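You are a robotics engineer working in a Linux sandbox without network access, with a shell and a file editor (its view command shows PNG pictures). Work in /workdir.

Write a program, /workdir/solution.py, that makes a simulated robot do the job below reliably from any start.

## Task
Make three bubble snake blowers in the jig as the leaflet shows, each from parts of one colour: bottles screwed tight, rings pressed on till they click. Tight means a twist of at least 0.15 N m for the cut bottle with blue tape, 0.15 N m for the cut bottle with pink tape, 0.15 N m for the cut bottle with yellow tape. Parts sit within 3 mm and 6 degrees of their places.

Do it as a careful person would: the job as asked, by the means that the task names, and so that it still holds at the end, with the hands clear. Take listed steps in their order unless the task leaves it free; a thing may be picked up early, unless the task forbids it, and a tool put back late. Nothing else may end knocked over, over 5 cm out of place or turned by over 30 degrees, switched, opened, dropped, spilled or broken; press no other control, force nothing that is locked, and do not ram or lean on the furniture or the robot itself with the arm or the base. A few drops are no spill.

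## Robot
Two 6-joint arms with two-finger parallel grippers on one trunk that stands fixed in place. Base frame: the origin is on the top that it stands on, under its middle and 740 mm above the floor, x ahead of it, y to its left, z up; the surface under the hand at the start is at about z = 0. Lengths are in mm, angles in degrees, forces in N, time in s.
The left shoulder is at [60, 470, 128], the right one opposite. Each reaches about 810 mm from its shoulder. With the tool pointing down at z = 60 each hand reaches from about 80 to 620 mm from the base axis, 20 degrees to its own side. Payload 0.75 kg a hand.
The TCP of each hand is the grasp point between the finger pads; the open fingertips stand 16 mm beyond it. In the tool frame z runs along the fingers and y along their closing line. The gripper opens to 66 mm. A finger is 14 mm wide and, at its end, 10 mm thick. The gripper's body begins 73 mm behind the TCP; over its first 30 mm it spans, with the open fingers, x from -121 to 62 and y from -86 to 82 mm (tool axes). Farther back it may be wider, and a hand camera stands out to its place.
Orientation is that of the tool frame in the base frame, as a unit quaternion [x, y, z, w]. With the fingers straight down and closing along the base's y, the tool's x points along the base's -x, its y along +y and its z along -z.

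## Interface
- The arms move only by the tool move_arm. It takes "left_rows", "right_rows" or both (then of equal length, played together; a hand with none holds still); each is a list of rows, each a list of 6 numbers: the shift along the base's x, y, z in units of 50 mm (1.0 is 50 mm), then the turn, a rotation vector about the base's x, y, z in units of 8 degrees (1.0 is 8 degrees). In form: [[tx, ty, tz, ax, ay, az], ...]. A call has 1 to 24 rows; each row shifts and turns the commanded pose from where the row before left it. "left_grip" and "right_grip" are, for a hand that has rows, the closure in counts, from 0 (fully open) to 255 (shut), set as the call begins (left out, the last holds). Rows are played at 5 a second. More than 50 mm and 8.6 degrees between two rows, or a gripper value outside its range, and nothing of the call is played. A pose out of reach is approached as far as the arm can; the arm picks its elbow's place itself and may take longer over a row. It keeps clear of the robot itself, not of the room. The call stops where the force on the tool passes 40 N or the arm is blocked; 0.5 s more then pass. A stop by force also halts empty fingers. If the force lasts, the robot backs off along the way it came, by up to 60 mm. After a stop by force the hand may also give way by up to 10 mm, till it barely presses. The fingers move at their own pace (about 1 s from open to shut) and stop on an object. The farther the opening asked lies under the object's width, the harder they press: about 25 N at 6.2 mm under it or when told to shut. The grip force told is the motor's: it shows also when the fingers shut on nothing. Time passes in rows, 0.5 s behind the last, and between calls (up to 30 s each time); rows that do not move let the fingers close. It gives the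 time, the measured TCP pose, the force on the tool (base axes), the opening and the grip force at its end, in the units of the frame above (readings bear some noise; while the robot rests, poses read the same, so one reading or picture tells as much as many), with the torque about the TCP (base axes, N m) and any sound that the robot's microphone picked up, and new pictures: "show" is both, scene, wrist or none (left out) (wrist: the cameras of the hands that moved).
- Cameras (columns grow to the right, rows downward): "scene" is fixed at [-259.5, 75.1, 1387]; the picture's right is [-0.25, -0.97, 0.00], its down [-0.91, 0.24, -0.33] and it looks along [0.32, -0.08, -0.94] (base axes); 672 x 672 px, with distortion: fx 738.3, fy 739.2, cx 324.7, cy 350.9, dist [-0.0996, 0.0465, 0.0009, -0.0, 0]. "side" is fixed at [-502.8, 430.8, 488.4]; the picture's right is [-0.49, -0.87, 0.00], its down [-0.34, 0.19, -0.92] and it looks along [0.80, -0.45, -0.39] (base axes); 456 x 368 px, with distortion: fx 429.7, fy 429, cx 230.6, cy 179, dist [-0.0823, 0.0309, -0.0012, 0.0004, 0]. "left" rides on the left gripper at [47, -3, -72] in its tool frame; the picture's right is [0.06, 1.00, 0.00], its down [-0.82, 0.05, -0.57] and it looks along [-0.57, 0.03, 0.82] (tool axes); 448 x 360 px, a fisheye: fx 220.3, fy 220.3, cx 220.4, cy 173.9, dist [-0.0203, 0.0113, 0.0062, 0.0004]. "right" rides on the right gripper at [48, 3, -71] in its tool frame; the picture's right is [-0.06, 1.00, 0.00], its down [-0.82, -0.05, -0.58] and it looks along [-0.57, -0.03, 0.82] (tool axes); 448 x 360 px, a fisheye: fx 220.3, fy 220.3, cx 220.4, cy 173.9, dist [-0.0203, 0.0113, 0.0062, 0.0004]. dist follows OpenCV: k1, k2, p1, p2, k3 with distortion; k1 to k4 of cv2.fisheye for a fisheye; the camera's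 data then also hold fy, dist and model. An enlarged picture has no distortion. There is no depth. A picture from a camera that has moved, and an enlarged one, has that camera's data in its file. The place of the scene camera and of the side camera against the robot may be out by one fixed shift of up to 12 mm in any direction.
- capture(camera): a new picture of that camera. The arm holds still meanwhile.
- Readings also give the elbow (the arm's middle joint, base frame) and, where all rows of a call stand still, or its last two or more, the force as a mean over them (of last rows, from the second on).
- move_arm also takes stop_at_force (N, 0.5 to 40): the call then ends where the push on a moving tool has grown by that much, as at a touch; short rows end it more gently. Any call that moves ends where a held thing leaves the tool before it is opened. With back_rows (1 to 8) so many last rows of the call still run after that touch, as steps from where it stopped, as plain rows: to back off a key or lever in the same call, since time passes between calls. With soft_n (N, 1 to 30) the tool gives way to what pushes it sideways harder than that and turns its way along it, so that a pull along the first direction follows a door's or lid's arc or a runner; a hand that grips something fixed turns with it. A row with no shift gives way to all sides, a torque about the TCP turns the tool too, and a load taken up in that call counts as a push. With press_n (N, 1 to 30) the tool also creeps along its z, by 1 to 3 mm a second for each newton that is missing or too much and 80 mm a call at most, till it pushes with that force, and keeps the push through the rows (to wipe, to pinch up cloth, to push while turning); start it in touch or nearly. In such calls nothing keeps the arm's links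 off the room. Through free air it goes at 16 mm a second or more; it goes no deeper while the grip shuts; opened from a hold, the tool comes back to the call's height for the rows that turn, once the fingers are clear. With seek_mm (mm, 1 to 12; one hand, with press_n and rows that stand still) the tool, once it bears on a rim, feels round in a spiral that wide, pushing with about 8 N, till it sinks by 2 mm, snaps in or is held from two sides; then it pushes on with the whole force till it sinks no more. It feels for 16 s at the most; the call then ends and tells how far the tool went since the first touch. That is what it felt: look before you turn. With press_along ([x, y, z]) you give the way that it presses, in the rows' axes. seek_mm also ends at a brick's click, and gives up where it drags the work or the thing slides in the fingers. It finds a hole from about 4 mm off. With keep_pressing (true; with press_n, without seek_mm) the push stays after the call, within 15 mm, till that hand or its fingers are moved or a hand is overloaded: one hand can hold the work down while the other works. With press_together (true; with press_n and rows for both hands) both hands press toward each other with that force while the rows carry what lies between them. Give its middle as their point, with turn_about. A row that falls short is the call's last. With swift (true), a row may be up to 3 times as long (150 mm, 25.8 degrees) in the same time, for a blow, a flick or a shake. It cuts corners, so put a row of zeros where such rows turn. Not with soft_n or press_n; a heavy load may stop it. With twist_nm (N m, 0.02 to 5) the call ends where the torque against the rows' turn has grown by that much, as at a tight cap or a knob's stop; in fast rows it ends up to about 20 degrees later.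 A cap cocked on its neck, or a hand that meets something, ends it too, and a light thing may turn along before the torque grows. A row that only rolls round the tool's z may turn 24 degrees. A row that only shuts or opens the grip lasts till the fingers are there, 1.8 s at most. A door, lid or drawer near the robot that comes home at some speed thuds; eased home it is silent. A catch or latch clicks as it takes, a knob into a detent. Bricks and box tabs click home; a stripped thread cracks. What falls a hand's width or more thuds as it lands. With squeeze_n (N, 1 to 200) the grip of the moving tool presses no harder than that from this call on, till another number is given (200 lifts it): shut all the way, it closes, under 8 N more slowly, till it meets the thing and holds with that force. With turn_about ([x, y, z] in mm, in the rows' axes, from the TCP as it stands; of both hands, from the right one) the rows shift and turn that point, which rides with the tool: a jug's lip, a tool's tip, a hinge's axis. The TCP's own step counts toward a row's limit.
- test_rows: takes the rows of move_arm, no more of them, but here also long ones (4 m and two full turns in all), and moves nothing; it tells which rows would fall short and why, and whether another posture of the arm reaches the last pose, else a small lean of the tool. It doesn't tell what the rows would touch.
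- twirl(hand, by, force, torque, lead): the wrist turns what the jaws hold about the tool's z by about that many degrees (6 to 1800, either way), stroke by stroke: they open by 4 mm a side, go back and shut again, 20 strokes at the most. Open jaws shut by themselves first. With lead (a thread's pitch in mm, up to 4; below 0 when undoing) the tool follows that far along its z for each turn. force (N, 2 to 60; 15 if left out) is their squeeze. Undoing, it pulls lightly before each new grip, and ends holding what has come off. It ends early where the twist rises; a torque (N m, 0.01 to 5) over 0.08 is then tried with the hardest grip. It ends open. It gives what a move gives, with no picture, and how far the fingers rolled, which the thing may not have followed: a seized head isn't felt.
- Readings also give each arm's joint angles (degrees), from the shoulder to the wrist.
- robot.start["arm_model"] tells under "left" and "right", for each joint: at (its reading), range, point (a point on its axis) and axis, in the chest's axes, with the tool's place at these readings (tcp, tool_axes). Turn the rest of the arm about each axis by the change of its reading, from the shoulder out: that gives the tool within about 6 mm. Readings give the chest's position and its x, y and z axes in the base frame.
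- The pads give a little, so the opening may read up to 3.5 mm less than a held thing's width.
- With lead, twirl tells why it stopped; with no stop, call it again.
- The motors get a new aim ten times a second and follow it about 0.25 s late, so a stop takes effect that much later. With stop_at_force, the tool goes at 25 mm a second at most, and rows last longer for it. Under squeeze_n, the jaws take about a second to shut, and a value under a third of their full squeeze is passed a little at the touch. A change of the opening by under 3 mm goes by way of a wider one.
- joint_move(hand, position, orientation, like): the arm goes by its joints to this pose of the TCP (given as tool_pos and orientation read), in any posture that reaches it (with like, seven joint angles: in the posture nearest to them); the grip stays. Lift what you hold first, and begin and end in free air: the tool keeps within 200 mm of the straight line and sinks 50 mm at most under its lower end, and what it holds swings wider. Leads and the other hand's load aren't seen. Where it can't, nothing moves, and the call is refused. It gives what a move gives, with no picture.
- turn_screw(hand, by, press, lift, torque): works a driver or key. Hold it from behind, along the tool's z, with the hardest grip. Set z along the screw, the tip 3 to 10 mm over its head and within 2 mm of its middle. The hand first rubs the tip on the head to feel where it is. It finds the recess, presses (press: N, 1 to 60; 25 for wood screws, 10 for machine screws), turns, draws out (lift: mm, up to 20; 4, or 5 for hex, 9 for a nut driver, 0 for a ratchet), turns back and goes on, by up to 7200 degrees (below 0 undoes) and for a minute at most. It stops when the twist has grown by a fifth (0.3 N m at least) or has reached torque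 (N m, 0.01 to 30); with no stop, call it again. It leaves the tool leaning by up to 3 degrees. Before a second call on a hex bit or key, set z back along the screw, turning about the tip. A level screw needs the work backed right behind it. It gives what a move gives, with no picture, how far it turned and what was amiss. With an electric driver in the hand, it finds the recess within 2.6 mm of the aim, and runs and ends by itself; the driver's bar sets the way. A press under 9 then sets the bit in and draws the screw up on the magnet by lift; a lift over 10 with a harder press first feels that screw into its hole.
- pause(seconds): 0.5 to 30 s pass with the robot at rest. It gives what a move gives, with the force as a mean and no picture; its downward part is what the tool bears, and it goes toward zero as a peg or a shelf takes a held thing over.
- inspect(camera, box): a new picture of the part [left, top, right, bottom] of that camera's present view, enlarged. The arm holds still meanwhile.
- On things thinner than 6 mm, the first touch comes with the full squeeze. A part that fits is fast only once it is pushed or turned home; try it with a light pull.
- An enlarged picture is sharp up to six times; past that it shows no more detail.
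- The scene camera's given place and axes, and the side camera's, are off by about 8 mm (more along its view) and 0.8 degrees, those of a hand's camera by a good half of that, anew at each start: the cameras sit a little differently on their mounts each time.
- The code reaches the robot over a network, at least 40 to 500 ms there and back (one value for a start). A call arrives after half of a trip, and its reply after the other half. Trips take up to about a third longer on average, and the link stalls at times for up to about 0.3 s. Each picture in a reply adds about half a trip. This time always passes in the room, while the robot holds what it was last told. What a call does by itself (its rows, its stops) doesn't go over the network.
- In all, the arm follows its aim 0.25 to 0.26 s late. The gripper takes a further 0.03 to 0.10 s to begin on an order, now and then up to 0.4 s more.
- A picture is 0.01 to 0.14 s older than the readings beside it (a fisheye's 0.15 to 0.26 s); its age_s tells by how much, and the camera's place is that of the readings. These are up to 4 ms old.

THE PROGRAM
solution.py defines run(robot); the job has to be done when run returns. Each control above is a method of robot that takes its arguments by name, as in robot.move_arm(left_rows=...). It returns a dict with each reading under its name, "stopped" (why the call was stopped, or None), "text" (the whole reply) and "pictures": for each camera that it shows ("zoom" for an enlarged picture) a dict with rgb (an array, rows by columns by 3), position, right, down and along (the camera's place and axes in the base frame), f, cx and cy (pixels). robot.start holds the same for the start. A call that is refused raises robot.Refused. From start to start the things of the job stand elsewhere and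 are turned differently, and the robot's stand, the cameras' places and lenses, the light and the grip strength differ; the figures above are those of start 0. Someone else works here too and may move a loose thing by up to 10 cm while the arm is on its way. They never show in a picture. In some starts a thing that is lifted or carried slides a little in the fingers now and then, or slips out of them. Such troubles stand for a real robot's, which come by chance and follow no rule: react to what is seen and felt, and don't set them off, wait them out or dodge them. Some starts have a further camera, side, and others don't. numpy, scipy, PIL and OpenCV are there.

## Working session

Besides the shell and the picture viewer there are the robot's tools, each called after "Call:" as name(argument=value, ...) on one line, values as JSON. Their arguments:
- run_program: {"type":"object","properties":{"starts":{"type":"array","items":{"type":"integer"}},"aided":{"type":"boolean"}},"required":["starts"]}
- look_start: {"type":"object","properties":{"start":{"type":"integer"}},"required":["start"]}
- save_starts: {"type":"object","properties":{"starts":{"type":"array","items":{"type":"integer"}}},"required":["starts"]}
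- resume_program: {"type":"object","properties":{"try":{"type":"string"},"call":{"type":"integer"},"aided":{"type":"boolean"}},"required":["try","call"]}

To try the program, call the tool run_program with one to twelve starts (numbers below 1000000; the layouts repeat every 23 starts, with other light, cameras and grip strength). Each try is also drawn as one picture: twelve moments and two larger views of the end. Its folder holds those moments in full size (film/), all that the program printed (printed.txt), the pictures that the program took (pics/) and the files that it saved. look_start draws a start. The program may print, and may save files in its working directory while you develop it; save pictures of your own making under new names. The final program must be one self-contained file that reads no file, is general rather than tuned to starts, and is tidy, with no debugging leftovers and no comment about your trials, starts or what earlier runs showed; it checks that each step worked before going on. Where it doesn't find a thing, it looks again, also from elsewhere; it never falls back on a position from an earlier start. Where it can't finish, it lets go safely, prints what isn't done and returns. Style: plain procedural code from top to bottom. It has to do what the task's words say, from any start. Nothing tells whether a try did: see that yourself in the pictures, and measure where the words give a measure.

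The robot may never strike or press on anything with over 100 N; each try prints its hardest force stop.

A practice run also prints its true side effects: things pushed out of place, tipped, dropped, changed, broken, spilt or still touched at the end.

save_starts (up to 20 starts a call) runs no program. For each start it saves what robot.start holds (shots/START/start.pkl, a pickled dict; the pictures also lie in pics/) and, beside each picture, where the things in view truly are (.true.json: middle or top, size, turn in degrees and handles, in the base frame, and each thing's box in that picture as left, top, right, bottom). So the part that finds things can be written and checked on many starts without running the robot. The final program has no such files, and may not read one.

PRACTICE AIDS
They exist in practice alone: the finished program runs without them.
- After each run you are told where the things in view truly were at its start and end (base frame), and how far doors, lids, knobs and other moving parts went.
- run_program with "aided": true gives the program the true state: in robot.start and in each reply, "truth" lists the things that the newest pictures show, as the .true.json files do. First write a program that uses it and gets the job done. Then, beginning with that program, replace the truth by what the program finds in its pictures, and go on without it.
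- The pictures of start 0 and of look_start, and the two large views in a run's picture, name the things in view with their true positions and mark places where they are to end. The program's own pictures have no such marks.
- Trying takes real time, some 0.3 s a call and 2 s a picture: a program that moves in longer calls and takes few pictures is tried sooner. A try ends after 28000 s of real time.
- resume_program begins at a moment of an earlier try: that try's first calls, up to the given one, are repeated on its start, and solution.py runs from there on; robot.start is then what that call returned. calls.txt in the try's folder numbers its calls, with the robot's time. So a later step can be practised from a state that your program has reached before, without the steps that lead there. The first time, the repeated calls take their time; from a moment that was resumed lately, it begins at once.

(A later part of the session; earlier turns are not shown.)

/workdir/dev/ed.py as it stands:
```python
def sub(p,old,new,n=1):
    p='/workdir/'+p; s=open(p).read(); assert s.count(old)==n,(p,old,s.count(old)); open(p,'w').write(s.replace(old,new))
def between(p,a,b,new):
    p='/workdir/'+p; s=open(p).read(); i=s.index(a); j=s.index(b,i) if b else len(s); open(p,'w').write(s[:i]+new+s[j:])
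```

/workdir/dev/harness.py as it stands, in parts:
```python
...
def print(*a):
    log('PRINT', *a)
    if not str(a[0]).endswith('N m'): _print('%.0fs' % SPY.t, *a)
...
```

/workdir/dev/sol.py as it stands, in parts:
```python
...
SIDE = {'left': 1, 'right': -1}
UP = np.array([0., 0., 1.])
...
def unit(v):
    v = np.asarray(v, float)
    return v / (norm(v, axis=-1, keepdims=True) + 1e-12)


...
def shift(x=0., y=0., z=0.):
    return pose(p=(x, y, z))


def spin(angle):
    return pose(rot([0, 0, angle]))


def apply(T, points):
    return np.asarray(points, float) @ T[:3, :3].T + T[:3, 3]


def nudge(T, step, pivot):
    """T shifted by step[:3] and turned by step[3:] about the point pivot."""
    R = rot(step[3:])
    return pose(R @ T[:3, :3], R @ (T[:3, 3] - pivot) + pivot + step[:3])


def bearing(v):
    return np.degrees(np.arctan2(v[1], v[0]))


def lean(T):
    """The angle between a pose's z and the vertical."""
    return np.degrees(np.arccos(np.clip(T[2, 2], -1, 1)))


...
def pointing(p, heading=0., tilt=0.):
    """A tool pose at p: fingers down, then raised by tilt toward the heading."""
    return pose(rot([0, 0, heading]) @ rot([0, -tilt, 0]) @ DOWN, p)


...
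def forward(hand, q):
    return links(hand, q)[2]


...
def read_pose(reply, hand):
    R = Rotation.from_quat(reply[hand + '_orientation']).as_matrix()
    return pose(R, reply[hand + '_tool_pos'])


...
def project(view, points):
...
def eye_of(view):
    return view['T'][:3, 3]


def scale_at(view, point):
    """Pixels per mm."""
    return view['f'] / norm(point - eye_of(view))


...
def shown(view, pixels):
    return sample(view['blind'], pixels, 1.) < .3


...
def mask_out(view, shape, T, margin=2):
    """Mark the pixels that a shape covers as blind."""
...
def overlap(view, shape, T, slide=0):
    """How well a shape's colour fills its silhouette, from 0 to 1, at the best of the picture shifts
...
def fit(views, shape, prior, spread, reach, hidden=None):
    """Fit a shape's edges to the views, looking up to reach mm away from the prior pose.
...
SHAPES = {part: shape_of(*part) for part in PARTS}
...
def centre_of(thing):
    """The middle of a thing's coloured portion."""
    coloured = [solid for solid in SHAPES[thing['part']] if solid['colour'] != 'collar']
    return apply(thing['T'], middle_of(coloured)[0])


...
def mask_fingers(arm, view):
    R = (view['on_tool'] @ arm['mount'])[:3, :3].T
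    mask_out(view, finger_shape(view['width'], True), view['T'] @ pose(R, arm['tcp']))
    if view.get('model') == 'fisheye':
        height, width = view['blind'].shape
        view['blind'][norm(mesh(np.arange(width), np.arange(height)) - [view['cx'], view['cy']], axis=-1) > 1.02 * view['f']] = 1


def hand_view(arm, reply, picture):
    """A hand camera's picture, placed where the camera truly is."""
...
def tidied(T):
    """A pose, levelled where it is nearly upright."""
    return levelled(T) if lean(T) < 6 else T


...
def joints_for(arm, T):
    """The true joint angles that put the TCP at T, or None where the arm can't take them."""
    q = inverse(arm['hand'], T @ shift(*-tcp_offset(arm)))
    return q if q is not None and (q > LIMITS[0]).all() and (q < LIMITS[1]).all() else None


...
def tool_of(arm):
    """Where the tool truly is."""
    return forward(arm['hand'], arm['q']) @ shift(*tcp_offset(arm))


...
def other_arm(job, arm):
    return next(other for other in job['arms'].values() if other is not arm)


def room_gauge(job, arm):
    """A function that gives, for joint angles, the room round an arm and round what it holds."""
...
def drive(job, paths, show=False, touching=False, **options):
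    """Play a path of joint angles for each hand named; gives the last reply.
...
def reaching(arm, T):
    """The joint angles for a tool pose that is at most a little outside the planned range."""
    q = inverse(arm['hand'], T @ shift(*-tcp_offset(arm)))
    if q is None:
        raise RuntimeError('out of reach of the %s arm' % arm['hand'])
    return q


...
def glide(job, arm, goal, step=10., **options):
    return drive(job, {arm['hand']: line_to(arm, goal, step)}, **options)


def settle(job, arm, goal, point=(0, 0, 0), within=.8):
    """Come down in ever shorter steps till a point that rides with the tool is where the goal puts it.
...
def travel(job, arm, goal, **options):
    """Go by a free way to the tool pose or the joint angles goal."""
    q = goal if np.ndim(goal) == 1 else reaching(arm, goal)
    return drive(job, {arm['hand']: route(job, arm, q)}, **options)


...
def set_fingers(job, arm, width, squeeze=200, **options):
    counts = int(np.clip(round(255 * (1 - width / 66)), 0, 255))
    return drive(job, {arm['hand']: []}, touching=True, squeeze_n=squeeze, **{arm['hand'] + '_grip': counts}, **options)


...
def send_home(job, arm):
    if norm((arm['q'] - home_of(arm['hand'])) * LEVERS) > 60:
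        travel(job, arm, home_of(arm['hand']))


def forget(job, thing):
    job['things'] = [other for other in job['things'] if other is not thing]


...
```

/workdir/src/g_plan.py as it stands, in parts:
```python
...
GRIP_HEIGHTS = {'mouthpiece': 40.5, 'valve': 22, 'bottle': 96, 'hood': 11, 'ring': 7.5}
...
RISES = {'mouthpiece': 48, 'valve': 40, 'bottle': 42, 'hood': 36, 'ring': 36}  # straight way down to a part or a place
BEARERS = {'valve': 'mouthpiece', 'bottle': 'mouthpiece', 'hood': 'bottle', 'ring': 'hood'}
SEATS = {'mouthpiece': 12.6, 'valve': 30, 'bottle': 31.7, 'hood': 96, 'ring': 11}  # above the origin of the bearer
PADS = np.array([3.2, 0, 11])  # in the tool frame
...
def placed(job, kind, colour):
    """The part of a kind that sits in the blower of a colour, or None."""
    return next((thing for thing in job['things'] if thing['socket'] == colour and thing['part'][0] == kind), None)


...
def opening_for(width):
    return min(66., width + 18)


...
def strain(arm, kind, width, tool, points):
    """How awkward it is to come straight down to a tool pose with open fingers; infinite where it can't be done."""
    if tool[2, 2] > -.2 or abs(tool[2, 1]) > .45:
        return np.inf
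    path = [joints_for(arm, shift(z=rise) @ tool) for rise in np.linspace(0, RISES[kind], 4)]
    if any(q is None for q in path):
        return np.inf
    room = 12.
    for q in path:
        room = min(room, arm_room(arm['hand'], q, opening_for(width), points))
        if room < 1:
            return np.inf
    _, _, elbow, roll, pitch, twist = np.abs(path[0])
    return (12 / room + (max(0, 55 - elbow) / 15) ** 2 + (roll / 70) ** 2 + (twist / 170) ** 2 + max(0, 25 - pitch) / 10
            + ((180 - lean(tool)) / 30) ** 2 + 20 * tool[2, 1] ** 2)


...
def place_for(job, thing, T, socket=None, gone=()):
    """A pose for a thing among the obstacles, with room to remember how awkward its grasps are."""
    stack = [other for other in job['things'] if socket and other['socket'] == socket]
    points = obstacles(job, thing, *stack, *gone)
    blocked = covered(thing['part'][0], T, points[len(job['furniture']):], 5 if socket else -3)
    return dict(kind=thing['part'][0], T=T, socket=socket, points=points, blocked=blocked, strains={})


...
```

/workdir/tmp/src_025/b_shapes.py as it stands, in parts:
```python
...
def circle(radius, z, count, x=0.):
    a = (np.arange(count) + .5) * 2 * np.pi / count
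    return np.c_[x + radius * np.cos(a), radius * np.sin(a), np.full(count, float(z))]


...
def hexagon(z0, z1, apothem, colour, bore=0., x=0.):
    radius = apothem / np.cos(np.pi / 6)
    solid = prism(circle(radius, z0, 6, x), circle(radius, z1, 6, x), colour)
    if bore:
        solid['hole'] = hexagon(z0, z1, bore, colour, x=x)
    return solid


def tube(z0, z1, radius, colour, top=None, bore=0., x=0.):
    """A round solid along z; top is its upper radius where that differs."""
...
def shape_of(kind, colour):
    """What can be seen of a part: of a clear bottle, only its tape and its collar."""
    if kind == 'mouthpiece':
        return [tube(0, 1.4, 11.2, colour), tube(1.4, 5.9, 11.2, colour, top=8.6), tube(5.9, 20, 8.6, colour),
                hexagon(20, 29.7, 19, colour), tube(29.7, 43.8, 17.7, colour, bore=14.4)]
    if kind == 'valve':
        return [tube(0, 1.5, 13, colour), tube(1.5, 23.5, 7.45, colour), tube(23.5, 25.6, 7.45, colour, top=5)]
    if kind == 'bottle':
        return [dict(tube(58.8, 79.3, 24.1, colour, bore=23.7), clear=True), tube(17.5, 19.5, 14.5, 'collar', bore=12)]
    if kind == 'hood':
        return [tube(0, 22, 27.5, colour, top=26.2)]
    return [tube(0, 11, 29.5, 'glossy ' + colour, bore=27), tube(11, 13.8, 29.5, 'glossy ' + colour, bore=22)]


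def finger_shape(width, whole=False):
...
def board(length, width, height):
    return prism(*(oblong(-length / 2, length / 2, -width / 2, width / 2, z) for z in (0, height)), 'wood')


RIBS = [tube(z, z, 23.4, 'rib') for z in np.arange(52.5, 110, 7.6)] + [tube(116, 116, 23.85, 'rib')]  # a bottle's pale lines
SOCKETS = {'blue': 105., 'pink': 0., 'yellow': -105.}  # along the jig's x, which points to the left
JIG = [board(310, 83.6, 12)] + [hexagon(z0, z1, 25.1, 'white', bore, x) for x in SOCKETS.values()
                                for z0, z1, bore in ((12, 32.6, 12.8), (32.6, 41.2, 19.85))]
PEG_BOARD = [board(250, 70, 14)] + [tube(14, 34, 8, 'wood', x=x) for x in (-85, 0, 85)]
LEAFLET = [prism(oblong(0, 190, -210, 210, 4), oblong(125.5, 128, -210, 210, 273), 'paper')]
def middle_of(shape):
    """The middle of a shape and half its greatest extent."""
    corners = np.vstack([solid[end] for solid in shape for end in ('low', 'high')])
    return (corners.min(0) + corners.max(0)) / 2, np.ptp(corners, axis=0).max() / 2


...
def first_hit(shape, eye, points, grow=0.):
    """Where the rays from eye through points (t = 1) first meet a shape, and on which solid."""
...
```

```bash
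cd /workdir/dev && python3 - <<'E'
from ed import *
g='src/g_plan.py'
sub(g,"""    return dict(kind=thing['part'][0], T=T, socket=socket, points=points, blocked=blocked, strains={})
""","""    near = norm(points[:, :2] - T[:2, 3], axis=1) < 170 + 1.2 * points[:, 2]
    return dict(kind=thing['part'][0], T=T, socket=socket, points=points[near], blocked=blocked, strains={})
""")
sub(g,"np.linspace(0, RISES[kind], 4)]","(RISES[kind], 0, RISES[kind] / 2)]")
sub(g,"np.abs(path[0])","np.abs(path[1])")
sub(g,"""    return (12 / room + (max(0, 55""","""    return (12 / room + (max(0, 55""")
sub('src/b_shapes.py',"""JIG = [board(310, 83.6, 12)] + [hexagon(z0, z1, 25.1, 'white', bore, x) for x in SOCKETS.values()
                                for z0, z1, bore in ((12, 32.6, 12.8), (32.6, 41.2, 19.85))]
""","""SOCKET = socket_at(0)
JIG = sum(map(socket_at, SOCKETS.values()), [board(310, 83.6, 12)])
""")
sub('src/b_shapes.py',"""

RIBS = [""","""

def socket_at(x):
    return [hexagon(12, 32.6, 25.1, 'white', 12.8, x), hexagon(32.6, 41.2, 25.1, 'white', 19.85, x)]


RIBS = [""")
E
cat > ../src/i_skills.py <<'E'
# ---------------------------------------------------------------- looking closely

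def camera_of(arm):
    return forward(arm['hand'], arm['q']) @ arm['on_tool'] @ arm['mount']


def outline_of(thing):
    """Solids that hold a whole thing."""
    return [tube(50, 116, 24, ''), tube(0, 50, 14, '', top=24)] if thing['part'][0] == 'bottle' else SHAPES[thing['part']]


def zoom(job, arm, point, radius):
    """The hand camera's enlarged view of what lies within radius of a point, once the arm has come to rest."""
    drive(job, {arm['hand']: []}, touching=True)
    lens = dict(arm['lens'], T=camera_of(arm))
    size = np.array(lens['blind'].shape[::-1])
    half = np.clip(radius * scale_at(lens, point), 35, size.min() / 2 - 1)
    centre = np.clip(project(lens, point), half, size - 1 - half)
    reply = job['robot'].inspect(camera=arm['hand'], box=[int(edge) for edge in np.r_[centre - half, centre + half]])
    view = hand_view(arm, arm['reply'], reply['pictures']['zoom'])
    arm['on_tool'] = view['on_tool']
    mask_fingers(arm, view)
    return view


def behind(shape, T):
    """A test for the points that a shape hides."""
    return lambda view, X: first_hit(shape, apply(inv(T), eye_of(view)), apply(inv(T), X), -.3)[0] < .99


def behind_bearer(kind, seat):
    """A test for the points of a part at its seat that its socket or its cup hides."""
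    if kind not in ('mouthpiece', 'valve'):
        return None
    return behind(SOCKET if kind == 'mouthpiece' else shape_of('mouthpiece', ''), seat @ shift(z=-SEATS[kind]))


def around(T, distance):
    """A pose and four more to either side of it."""
    return [T] + [shift(*point) @ T for point in circle(distance, 0, 4)]


def find_closely(job, arm, part, starts, spread, hidden=None):
    """The pose of a part that is near one of the start poses, or None if it is not there."""
    shape, ribbed = SHAPES[part], part[0] == 'bottle'
    middle, extent = (UP * 85, 30) if ribbed else middle_of(shape)
    view = zoom(job, arm, apply(starts[0], middle), 1.1 * extent + 11)
    if arm['held'] and arm['held']['part'] != part:
        mask_out(view, outline_of(arm['held']), arm['held']['T'], 3)
    best, merit = None, .34
    for start in starts:
        T, support = fit([view], shape + RIBS * ribbed, start, spread, 6, hidden)
        score = 2.5 * support if ribbed else (overlap(view, shape, T)[0] + support) / 2
        if score > merit:
            best, merit = T, score + .02
        if merit > .68:
            break
    return best


def measure_in_hand(job, arm, hidden=None):
    """Find how the held part lies in the fingers, between which it may have slid or swung."""
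    drive(job, {arm['hand']: []}, touching=True)
    thing, tool = arm['held'], tool_of(arm)
    x, y, z = tool[:3, :3].T
    slides = [(0, 0, 0), (0, 8, 0), (0, -8, 0), (7, 0, 0), (-7, 0, 0), (0, 0, 10), (0, 0, -10)]
    starts = [nudge(thing['T'], np.r_[a * x + b * z, angle * y], apply(tool, PADS)) for a, b, angle in slides]
    axes = np.kron(np.eye(2), tool[:3, :3])

    def dented(_, X):
        return norm(X[:, None] - apply(tool, [[0, 24, 8], [0, -24, 8]]), axis=-1).min(1) < 24

    spread = axes @ np.diag(np.square([3, 2, 3, 1, 2.5, 3])) @ axes.T
    T = find_closely(job, arm, thing['part'], starts, spread, dented if thing['part'][0] == 'bottle' else hidden)
    if T is None or not holding(arm):
        raise RuntimeError('the %s has slipped in the fingers' % name_of(thing))
    thing['T'], arm['grip'] = T, inv(tool_of(arm)) @ T


# ---------------------------------------------------------------- picking up and putting down

SQUEEZES = {'mouthpiece': 20, 'valve': 12, 'bottle': 10, 'hood': 12, 'ring': 20}


def name_of(thing):
    return '%s %s' % thing['part'][::-1]


def holding(arm):
    return arm['held'] is not None and -7 < arm['width'] - arm['span'] < 2.5


def lose(job, arm, thing):
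    """Note that a thing's place is no longer known."""
    forget(job, thing)
    job['lost'] = arm, centre_of(thing)


def take_hold(job, arm, thing, span):
    arm.update(held=thing, span=span, grip=inv(tool_of(arm)) @ thing['T'])
    set_fingers(job, arm, 0, SQUEEZES[thing['part'][0]])
    if not holding(arm):
        raise RuntimeError('the fingers did not close on the %s' % name_of(thing))


def pick(job, move):
    """Look at a thing from just above and lift it; False if it has shifted so far that the move needs new thought."""
    arm, thing = move['arm'], move['thing']
    kind, planned = thing['part'][0], thing['T']
    send_home(job, other_arm(job, arm))
    set_fingers(job, arm, opening_for(move['width']))
    travel(job, arm, shift(z=RISES[kind]) @ planned @ move['grasp'])
    spread = [5, 5, 2, .3, .3, 5] if lean(planned) < 1e-3 else [5, 5, 2, 3, 3, 3]
    T = find_closely(job, arm, thing['part'], around(planned, 8), spread)
    if T is None:
        lose(job, arm, thing)
        raise RuntimeError('the %s is not where it was' % name_of(thing))
    tool = T @ move['grasp']
    if norm(tool[:3, 3] - (planned @ move['grasp'])[:3, 3]) > 9:
        thing['T'] = tidied(T)
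        return False
    thing['T'] = T
    settle(job, arm, shift(z=RISES[kind] - 12) @ tool, within=3)
    settle(job, arm, tool, within=1.3)
    if norm(tool_of(arm)[:3, 3] - tool[:3, 3]) > 5:
        lose(job, arm, thing)
        lift(job, arm, RISES[kind])
        raise RuntimeError('the fingers did not get down round the %s' % name_of(thing))
    take_hold(job, arm, thing, move['width'])
    lift(job, arm, RISES[kind])
    return True


def lift(job, arm, height):
    """Raise the hand straight up, by as much of the height as it reaches."""
    goals = [shift(z=share * height) @ tool_of(arm) for share in (1, .8, .6, .4)]
    glide(job, arm, next((goal for goal in goals if joints_for(arm, goal) is not None), goals[-1]), 8)


def let_go(job, arm):
    """Ease off, open the fingers and lift the hand."""
    kind = arm['held']['part'][0]
    drive(job, {arm['hand']: [arm['q']]}, touching=True)
    arm['held'] = None
    set_fingers(job, arm, min(66, max(arm['span'], arm['width']) + 12))
    lift(job, arm, RISES[kind])


def bring_over(job, arm, seat, height):
    """Measure the held part over its seat, and hold it at a height above it."""
    travel(job, arm, shift(z=RISES[arm['held']['part'][0]] - 2) @ seat @ inv(arm['grip']))
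    measure_in_hand(job, arm)
    settle(job, arm, shift(z=height) @ seat @ inv(arm['grip']), arm['grip'][:3, 3])


def height_over(arm, seat):
    return arm['held']['T'][2, 3] - seat[2, 3]


def lower(job, arm, seat, height):
    """Aim the held part at a height over its seat; gives the height it has got to."""
    glide(job, arm, shift(z=height) @ seat @ inv(arm['grip']), 3, touching=True)
    return height_over(arm, seat)


def set_down(job, arm, place):
    """Put the held part on the table, and look where it has come to rest."""
    thing = arm['held']
    bring_over(job, arm, place, 10)
    for height in (3, -3):
        lower(job, arm, place, height)
    place = shift(*(thing['T'] - place)[:2, 3]) @ place
    let_go(job, arm)
    T = find_closely(job, arm, thing['part'], around(place, 8), [5, 5, 2, 1, 1, 4])
    if T is None:
        lose(job, arm, thing)
    else:
        thing['T'] = tidied(T)


# ---------------------------------------------------------------- screwing a bottle in

ROLL = 140  # how far the wrist rolls to either side
PRESS = dict(press_n=4, press_along=[0, 0, -1])  # keeps the mouthpiece down in its socket


def roll_left(hand, q):
    """How far the wrist can still roll clockwise."""
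    return ROLL + SIDE[hand] * q[5]


def twist_of(arm):
    """The torque against a clockwise turn of the hand."""
    return -read_pose(arm['reply'], arm['hand'])[:3, 2] @ arm['reply'][arm['hand'] + '_ft_torque']


def upright_at(arm, point, angle=0.):
    """The pose of the upright hand with its pads at a point, turned clockwise by an angle."""
    return pointing(point, bearing(-tool_of(arm)[:3, 0]) - angle) @ shift(*-PADS)


def turn(job, arm, seat, angle, step, **options):
    """Turn the hand clockwise about the axis of a seat, at its present height."""
    point = np.r_[seat[:2, 3], apply(tool_of(arm), PADS)[2]]
    angles = np.linspace(0, angle, int(np.ceil(abs(angle) / step)) + 1)[1:]
    return drive(job, {arm['hand']: [reaching(arm, upright_at(arm, point, a)) for a in angles]}, **options)


def open_wide(job, arm):
    """Opening ends the push of a pressing hand, and with it the aim's lead."""
    arm['held'] = None
    set_fingers(job, arm, 62)
    arm['lead'] = np.zeros(6)


def wind_back(job, arm, bottle, seat):
    """Take a new grip on the bottle with the wrist at the start of its roll."""
    point = apply(seat, UP * (GRIP_HEIGHTS['bottle'] + 2))
    open_wide(job, arm)
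    glide(job, arm, upright_at(arm, point + 12 * UP))
    turn(job, arm, seat, roll_left(arm['hand'], arm['q']) - 2 * ROLL, 8)
    settle(job, arm, upright_at(arm, point), within=1.5)
    bottle['T'] = seat
    take_hold(job, arm, bottle, arm['span'])


def tighten(job, arm, seat):
    """Turn on in small steps; True once the twist has twice been well over what is asked.

    The light squeeze lets the fingers slip before the thread would strip."""
    twists = [0.]
    while len(twists) < 9 and roll_left(arm['hand'], arm['q']) > -14:
        turn(job, arm, seat, 2, 1, **PRESS)
        twists.append(twist_of(arm))
        if min(twists[-2:]) > .2:
            return True
    return False


def screw(job, arm, seat):
    """Turn the held bottle down its thread, stroke by stroke, till it is tight."""
    bottle, turned = arm['held'], 0.
    for _ in range(30):
        if roll_left(arm['hand'], arm['q']) < 12:
            wind_back(job, arm, bottle, seat)
        before = roll_left(arm['hand'], arm['q'])
        reply = turn(job, arm, seat, min(before, 100), 5, twist_nm=.2, **PRESS)
        tight = (reply['stopped'] or twist_of(arm) > .15) and tighten(job, arm, seat)
        turned += before - roll_left(arm['hand'], arm['q'])
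        if tight or turned > 1400:
            break
    print('%s: turned by %.0f degrees, to a twist of %.2f N m' % (name_of(bottle), turned, twist_of(arm)))
    return bool(tight)


# ---------------------------------------------------------------- fitting a part

# heights over the seat: where a part is still free, what the hand then aims at in turn, and where the part is home
ENTRIES = {'mouthpiece': 25, 'valve': 19, 'bottle': 29, 'hood': 25, 'ring': 16}
AIMS = {'mouthpiece': (11, 1, -3, -7), 'valve': (8, 1, -3), 'bottle': (12, 3, -2), 'hood': (12, 0, -5), 'ring': (6, 0, -4, -9, -16)}
HOME = {'mouthpiece': 4, 'valve': 7, 'bottle': 9, 'hood': 5}


def sighting_places(job, arm, goal):
    """Joint angles from which the hand camera sees past the held part to its goal, the best first."""
    held, room = arm['held'], room_gauge(job, arm)
    lens = dict(arm['lens'], T=camera_of(arm), on_tool=arm['on_tool'], width=arm['width'], blind=0 * arm['lens']['blind'])
    mask_fingers(arm, lens)
    mask_out(lens, outline_of(held), held['T'], 3)
    rim, camera, options = apply(goal, circle(28, 15, 20)), inv(held['T']) @ lens['T'], []
    for distance, rise in itertools.product((20, 35, 50), (15, 30, 55)):
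        for offset in circle(distance, ENTRIES[held['part'][0]] + rise, 12):
            T = shift(*offset) @ goal
            share = shown(lens, project(dict(lens, T=T @ camera), rim)).mean()
            options.append(((distance + rise) / 400 - share, joints_for(arm, T @ inv(arm['grip']))))
    return (q for _, q in sorted(options, key=lambda option: option[0]) if q is not None and room(q) > 8)


def sight_seat(job, arm, colour, goal):
    """Look past the held part at what it goes onto; gives its seat as this hand finds it."""
    kind = arm['held']['part'][0]
    bearer, base = placed(job, BEARERS.get(kind), colour), goal @ shift(z=-SEATS[kind])
    for q in itertools.islice(sighting_places(job, arm, goal), 0, 12, 4):
        travel(job, arm, q)
        if bearer:
            T = find_closely(job, arm, bearer['part'], around(bearer['T'], 5), [4, 4, 2, .3, .3, 3],
                             behind_bearer(bearer['part'][0], bearer['T']))
        else:
            view = zoom(job, arm, goal[:3, 3] + UP * 20, 44)
            mask_out(view, outline_of(arm['held']), arm['held']['T'], 3)
            fits = [fit([view], SOCKET, start, [4, 4, 2, .2, .2, .4], 4) for start in around(base, 5)]
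            T = max(((T, support) for T, support in fits if support > .15), key=lambda f: f[1], default=[None])[0]
        if T is not None:
            return shift(*(T - base)[:3, 3]) @ goal
    raise RuntimeError('the place for the %s is not to be seen' % name_of(arm['held']))


def push_home(job, arm, seat):
    """Lower the held part onto its seat, without leaning on it where it catches; gives whether it went home."""
    kind, job['heard'] = arm['held']['part'][0], ''
    for aim in AIMS[kind]:
        height = lower(job, arm, seat, aim)
        if kind == 'ring':
            if 'snap' in job['heard'] or 'click' in job['heard']:
                return True
        elif aim < 4 and height < HOME[kind]:
            measure_in_hand(job, arm, behind_bearer(kind, seat))
            return height_over(arm, seat) < HOME[kind] + 1.5 and lean(arm['held']['T']) < 7
        elif height > aim + 8:
            break
    return False


def install(job, move):
    """Fit the held part to its blower, and check it."""
    arm, thing, colour, goal = move['arm'], move['thing'], move['socket'], move['goal']
    kind = thing['part'][0]
    if kind == 'bottle':
        goal = goal @ spin(2 * ROLL - roll_left(arm['hand'], reaching(arm, goal @ move['grasp'])))
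    for _ in range(3):
        seat = sight_seat(job, arm, colour, goal)
        bring_over(job, arm, seat, ENTRIES[kind])
        if push_home(job, arm, seat) and (kind != 'bottle' or screw(job, arm, seat)):
            break
        lift(job, arm, RISES[kind] - height_over(arm, seat))
    else:
        raise RuntimeError('the %s does not go home' % name_of(thing))
    thing.update(socket=colour, T=goal)
    if kind == 'bottle':
        open_wide(job, arm)
        lift(job, arm, 55)
    else:
        let_go(job, arm, thing)
        thing['T'] = goal
    if not stays_at(job, arm, thing, seat):
        raise RuntimeError('the %s does not sit right' % name_of(thing))


def stays_at(job, arm, thing, seat):
    """Look whether a thing that was let go of is at its seat."""
    T = find_closely(job, arm, thing['part'], around(seat, 4), [3, 3, 1.5, 1, 1, 4], behind_bearer(thing['part'][0], seat))
    middle = centre_of(dict(thing, T=seat))
    sight = unit(middle - camera_of(arm)[:3, 3])
    return T is not None and norm(np.cross(centre_of(dict(thing, T=T)) - middle, sight)) < 4.5


E
python3 - <<'E'
from ed import *
i='src/i_skills.py'
sub(i,"""    thing.update(socket=colour, T=goal)
    if kind == 'bottle':
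        open_wide(job, arm)
        lift(job, arm, 55)
    else:
        let_go(job, arm, thing)
        thing['T'] = goal
    if not""","""    if kind == 'bottle':
        open_wide(job, arm)
        lift(job, arm, 55)
    else:
        let_go(job, arm)
    thing.update(socket=colour, T=goal)
    if not""")
E
```

```text
(no output)
```

```bash
cd /workdir && ls && ls src dev && wc -l src/*.py && cat build.py
```

```text
build.py
dev
mont.py
pics
runs
sh.sh
shots
solution.py
src
start0
tmp
dev:
__pycache__
base.py
cal1.py
cal2.py
cal3.py
crop.py
crop2.py
data.py
det.py
ed.py
exp.py
harness.py
lag.py
lag2.py
map.py
ortho.py
ov.py
plot.py
rib.py
shapefit.py
shapefit2.py
shapefit3.py
sol.py
t1.py
t2.py
t3.py
t4.py
trunk.py
vis.py
x1.py
x10.py
x11.py
x2.py
x3.py
x4.py
x5.py
x6.py
x7.py
x8.py
x9.py

src:
a_geometry.py
b_shapes.py
c_vision.py
d_map.py
e_find.py
e_furniture.py
f_motion.py
g_plan.py
h_survey.py
i_skills.py
j_job.py
  188 src/a_geometry.py
  166 src/b_shapes.py
  176 src/c_vision.py
  176 src/d_map.py
   51 src/e_find.py
   73 src/e_furniture.py
  297 src/f_motion.py
  199 src/g_plan.py
  101 src/h_survey.py
  345 src/i_skills.py
   52 src/j_job.py
 1824 total
import glob,sys
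def source(): return ''.join(open(f).read() for f in sorted(glob.glob('/workdir/src/*.py')))
if __name__=='__main__':
    s=source().rstrip()+'\n'
    open('/workdir/dev/sol.py','w').write(s)
    if len(sys.argv)>1: open('/workdir/solution.py','w').write(s+''.join('\n\n'+open(f).read() for f in sys.argv[1:] if f!='final'))
```

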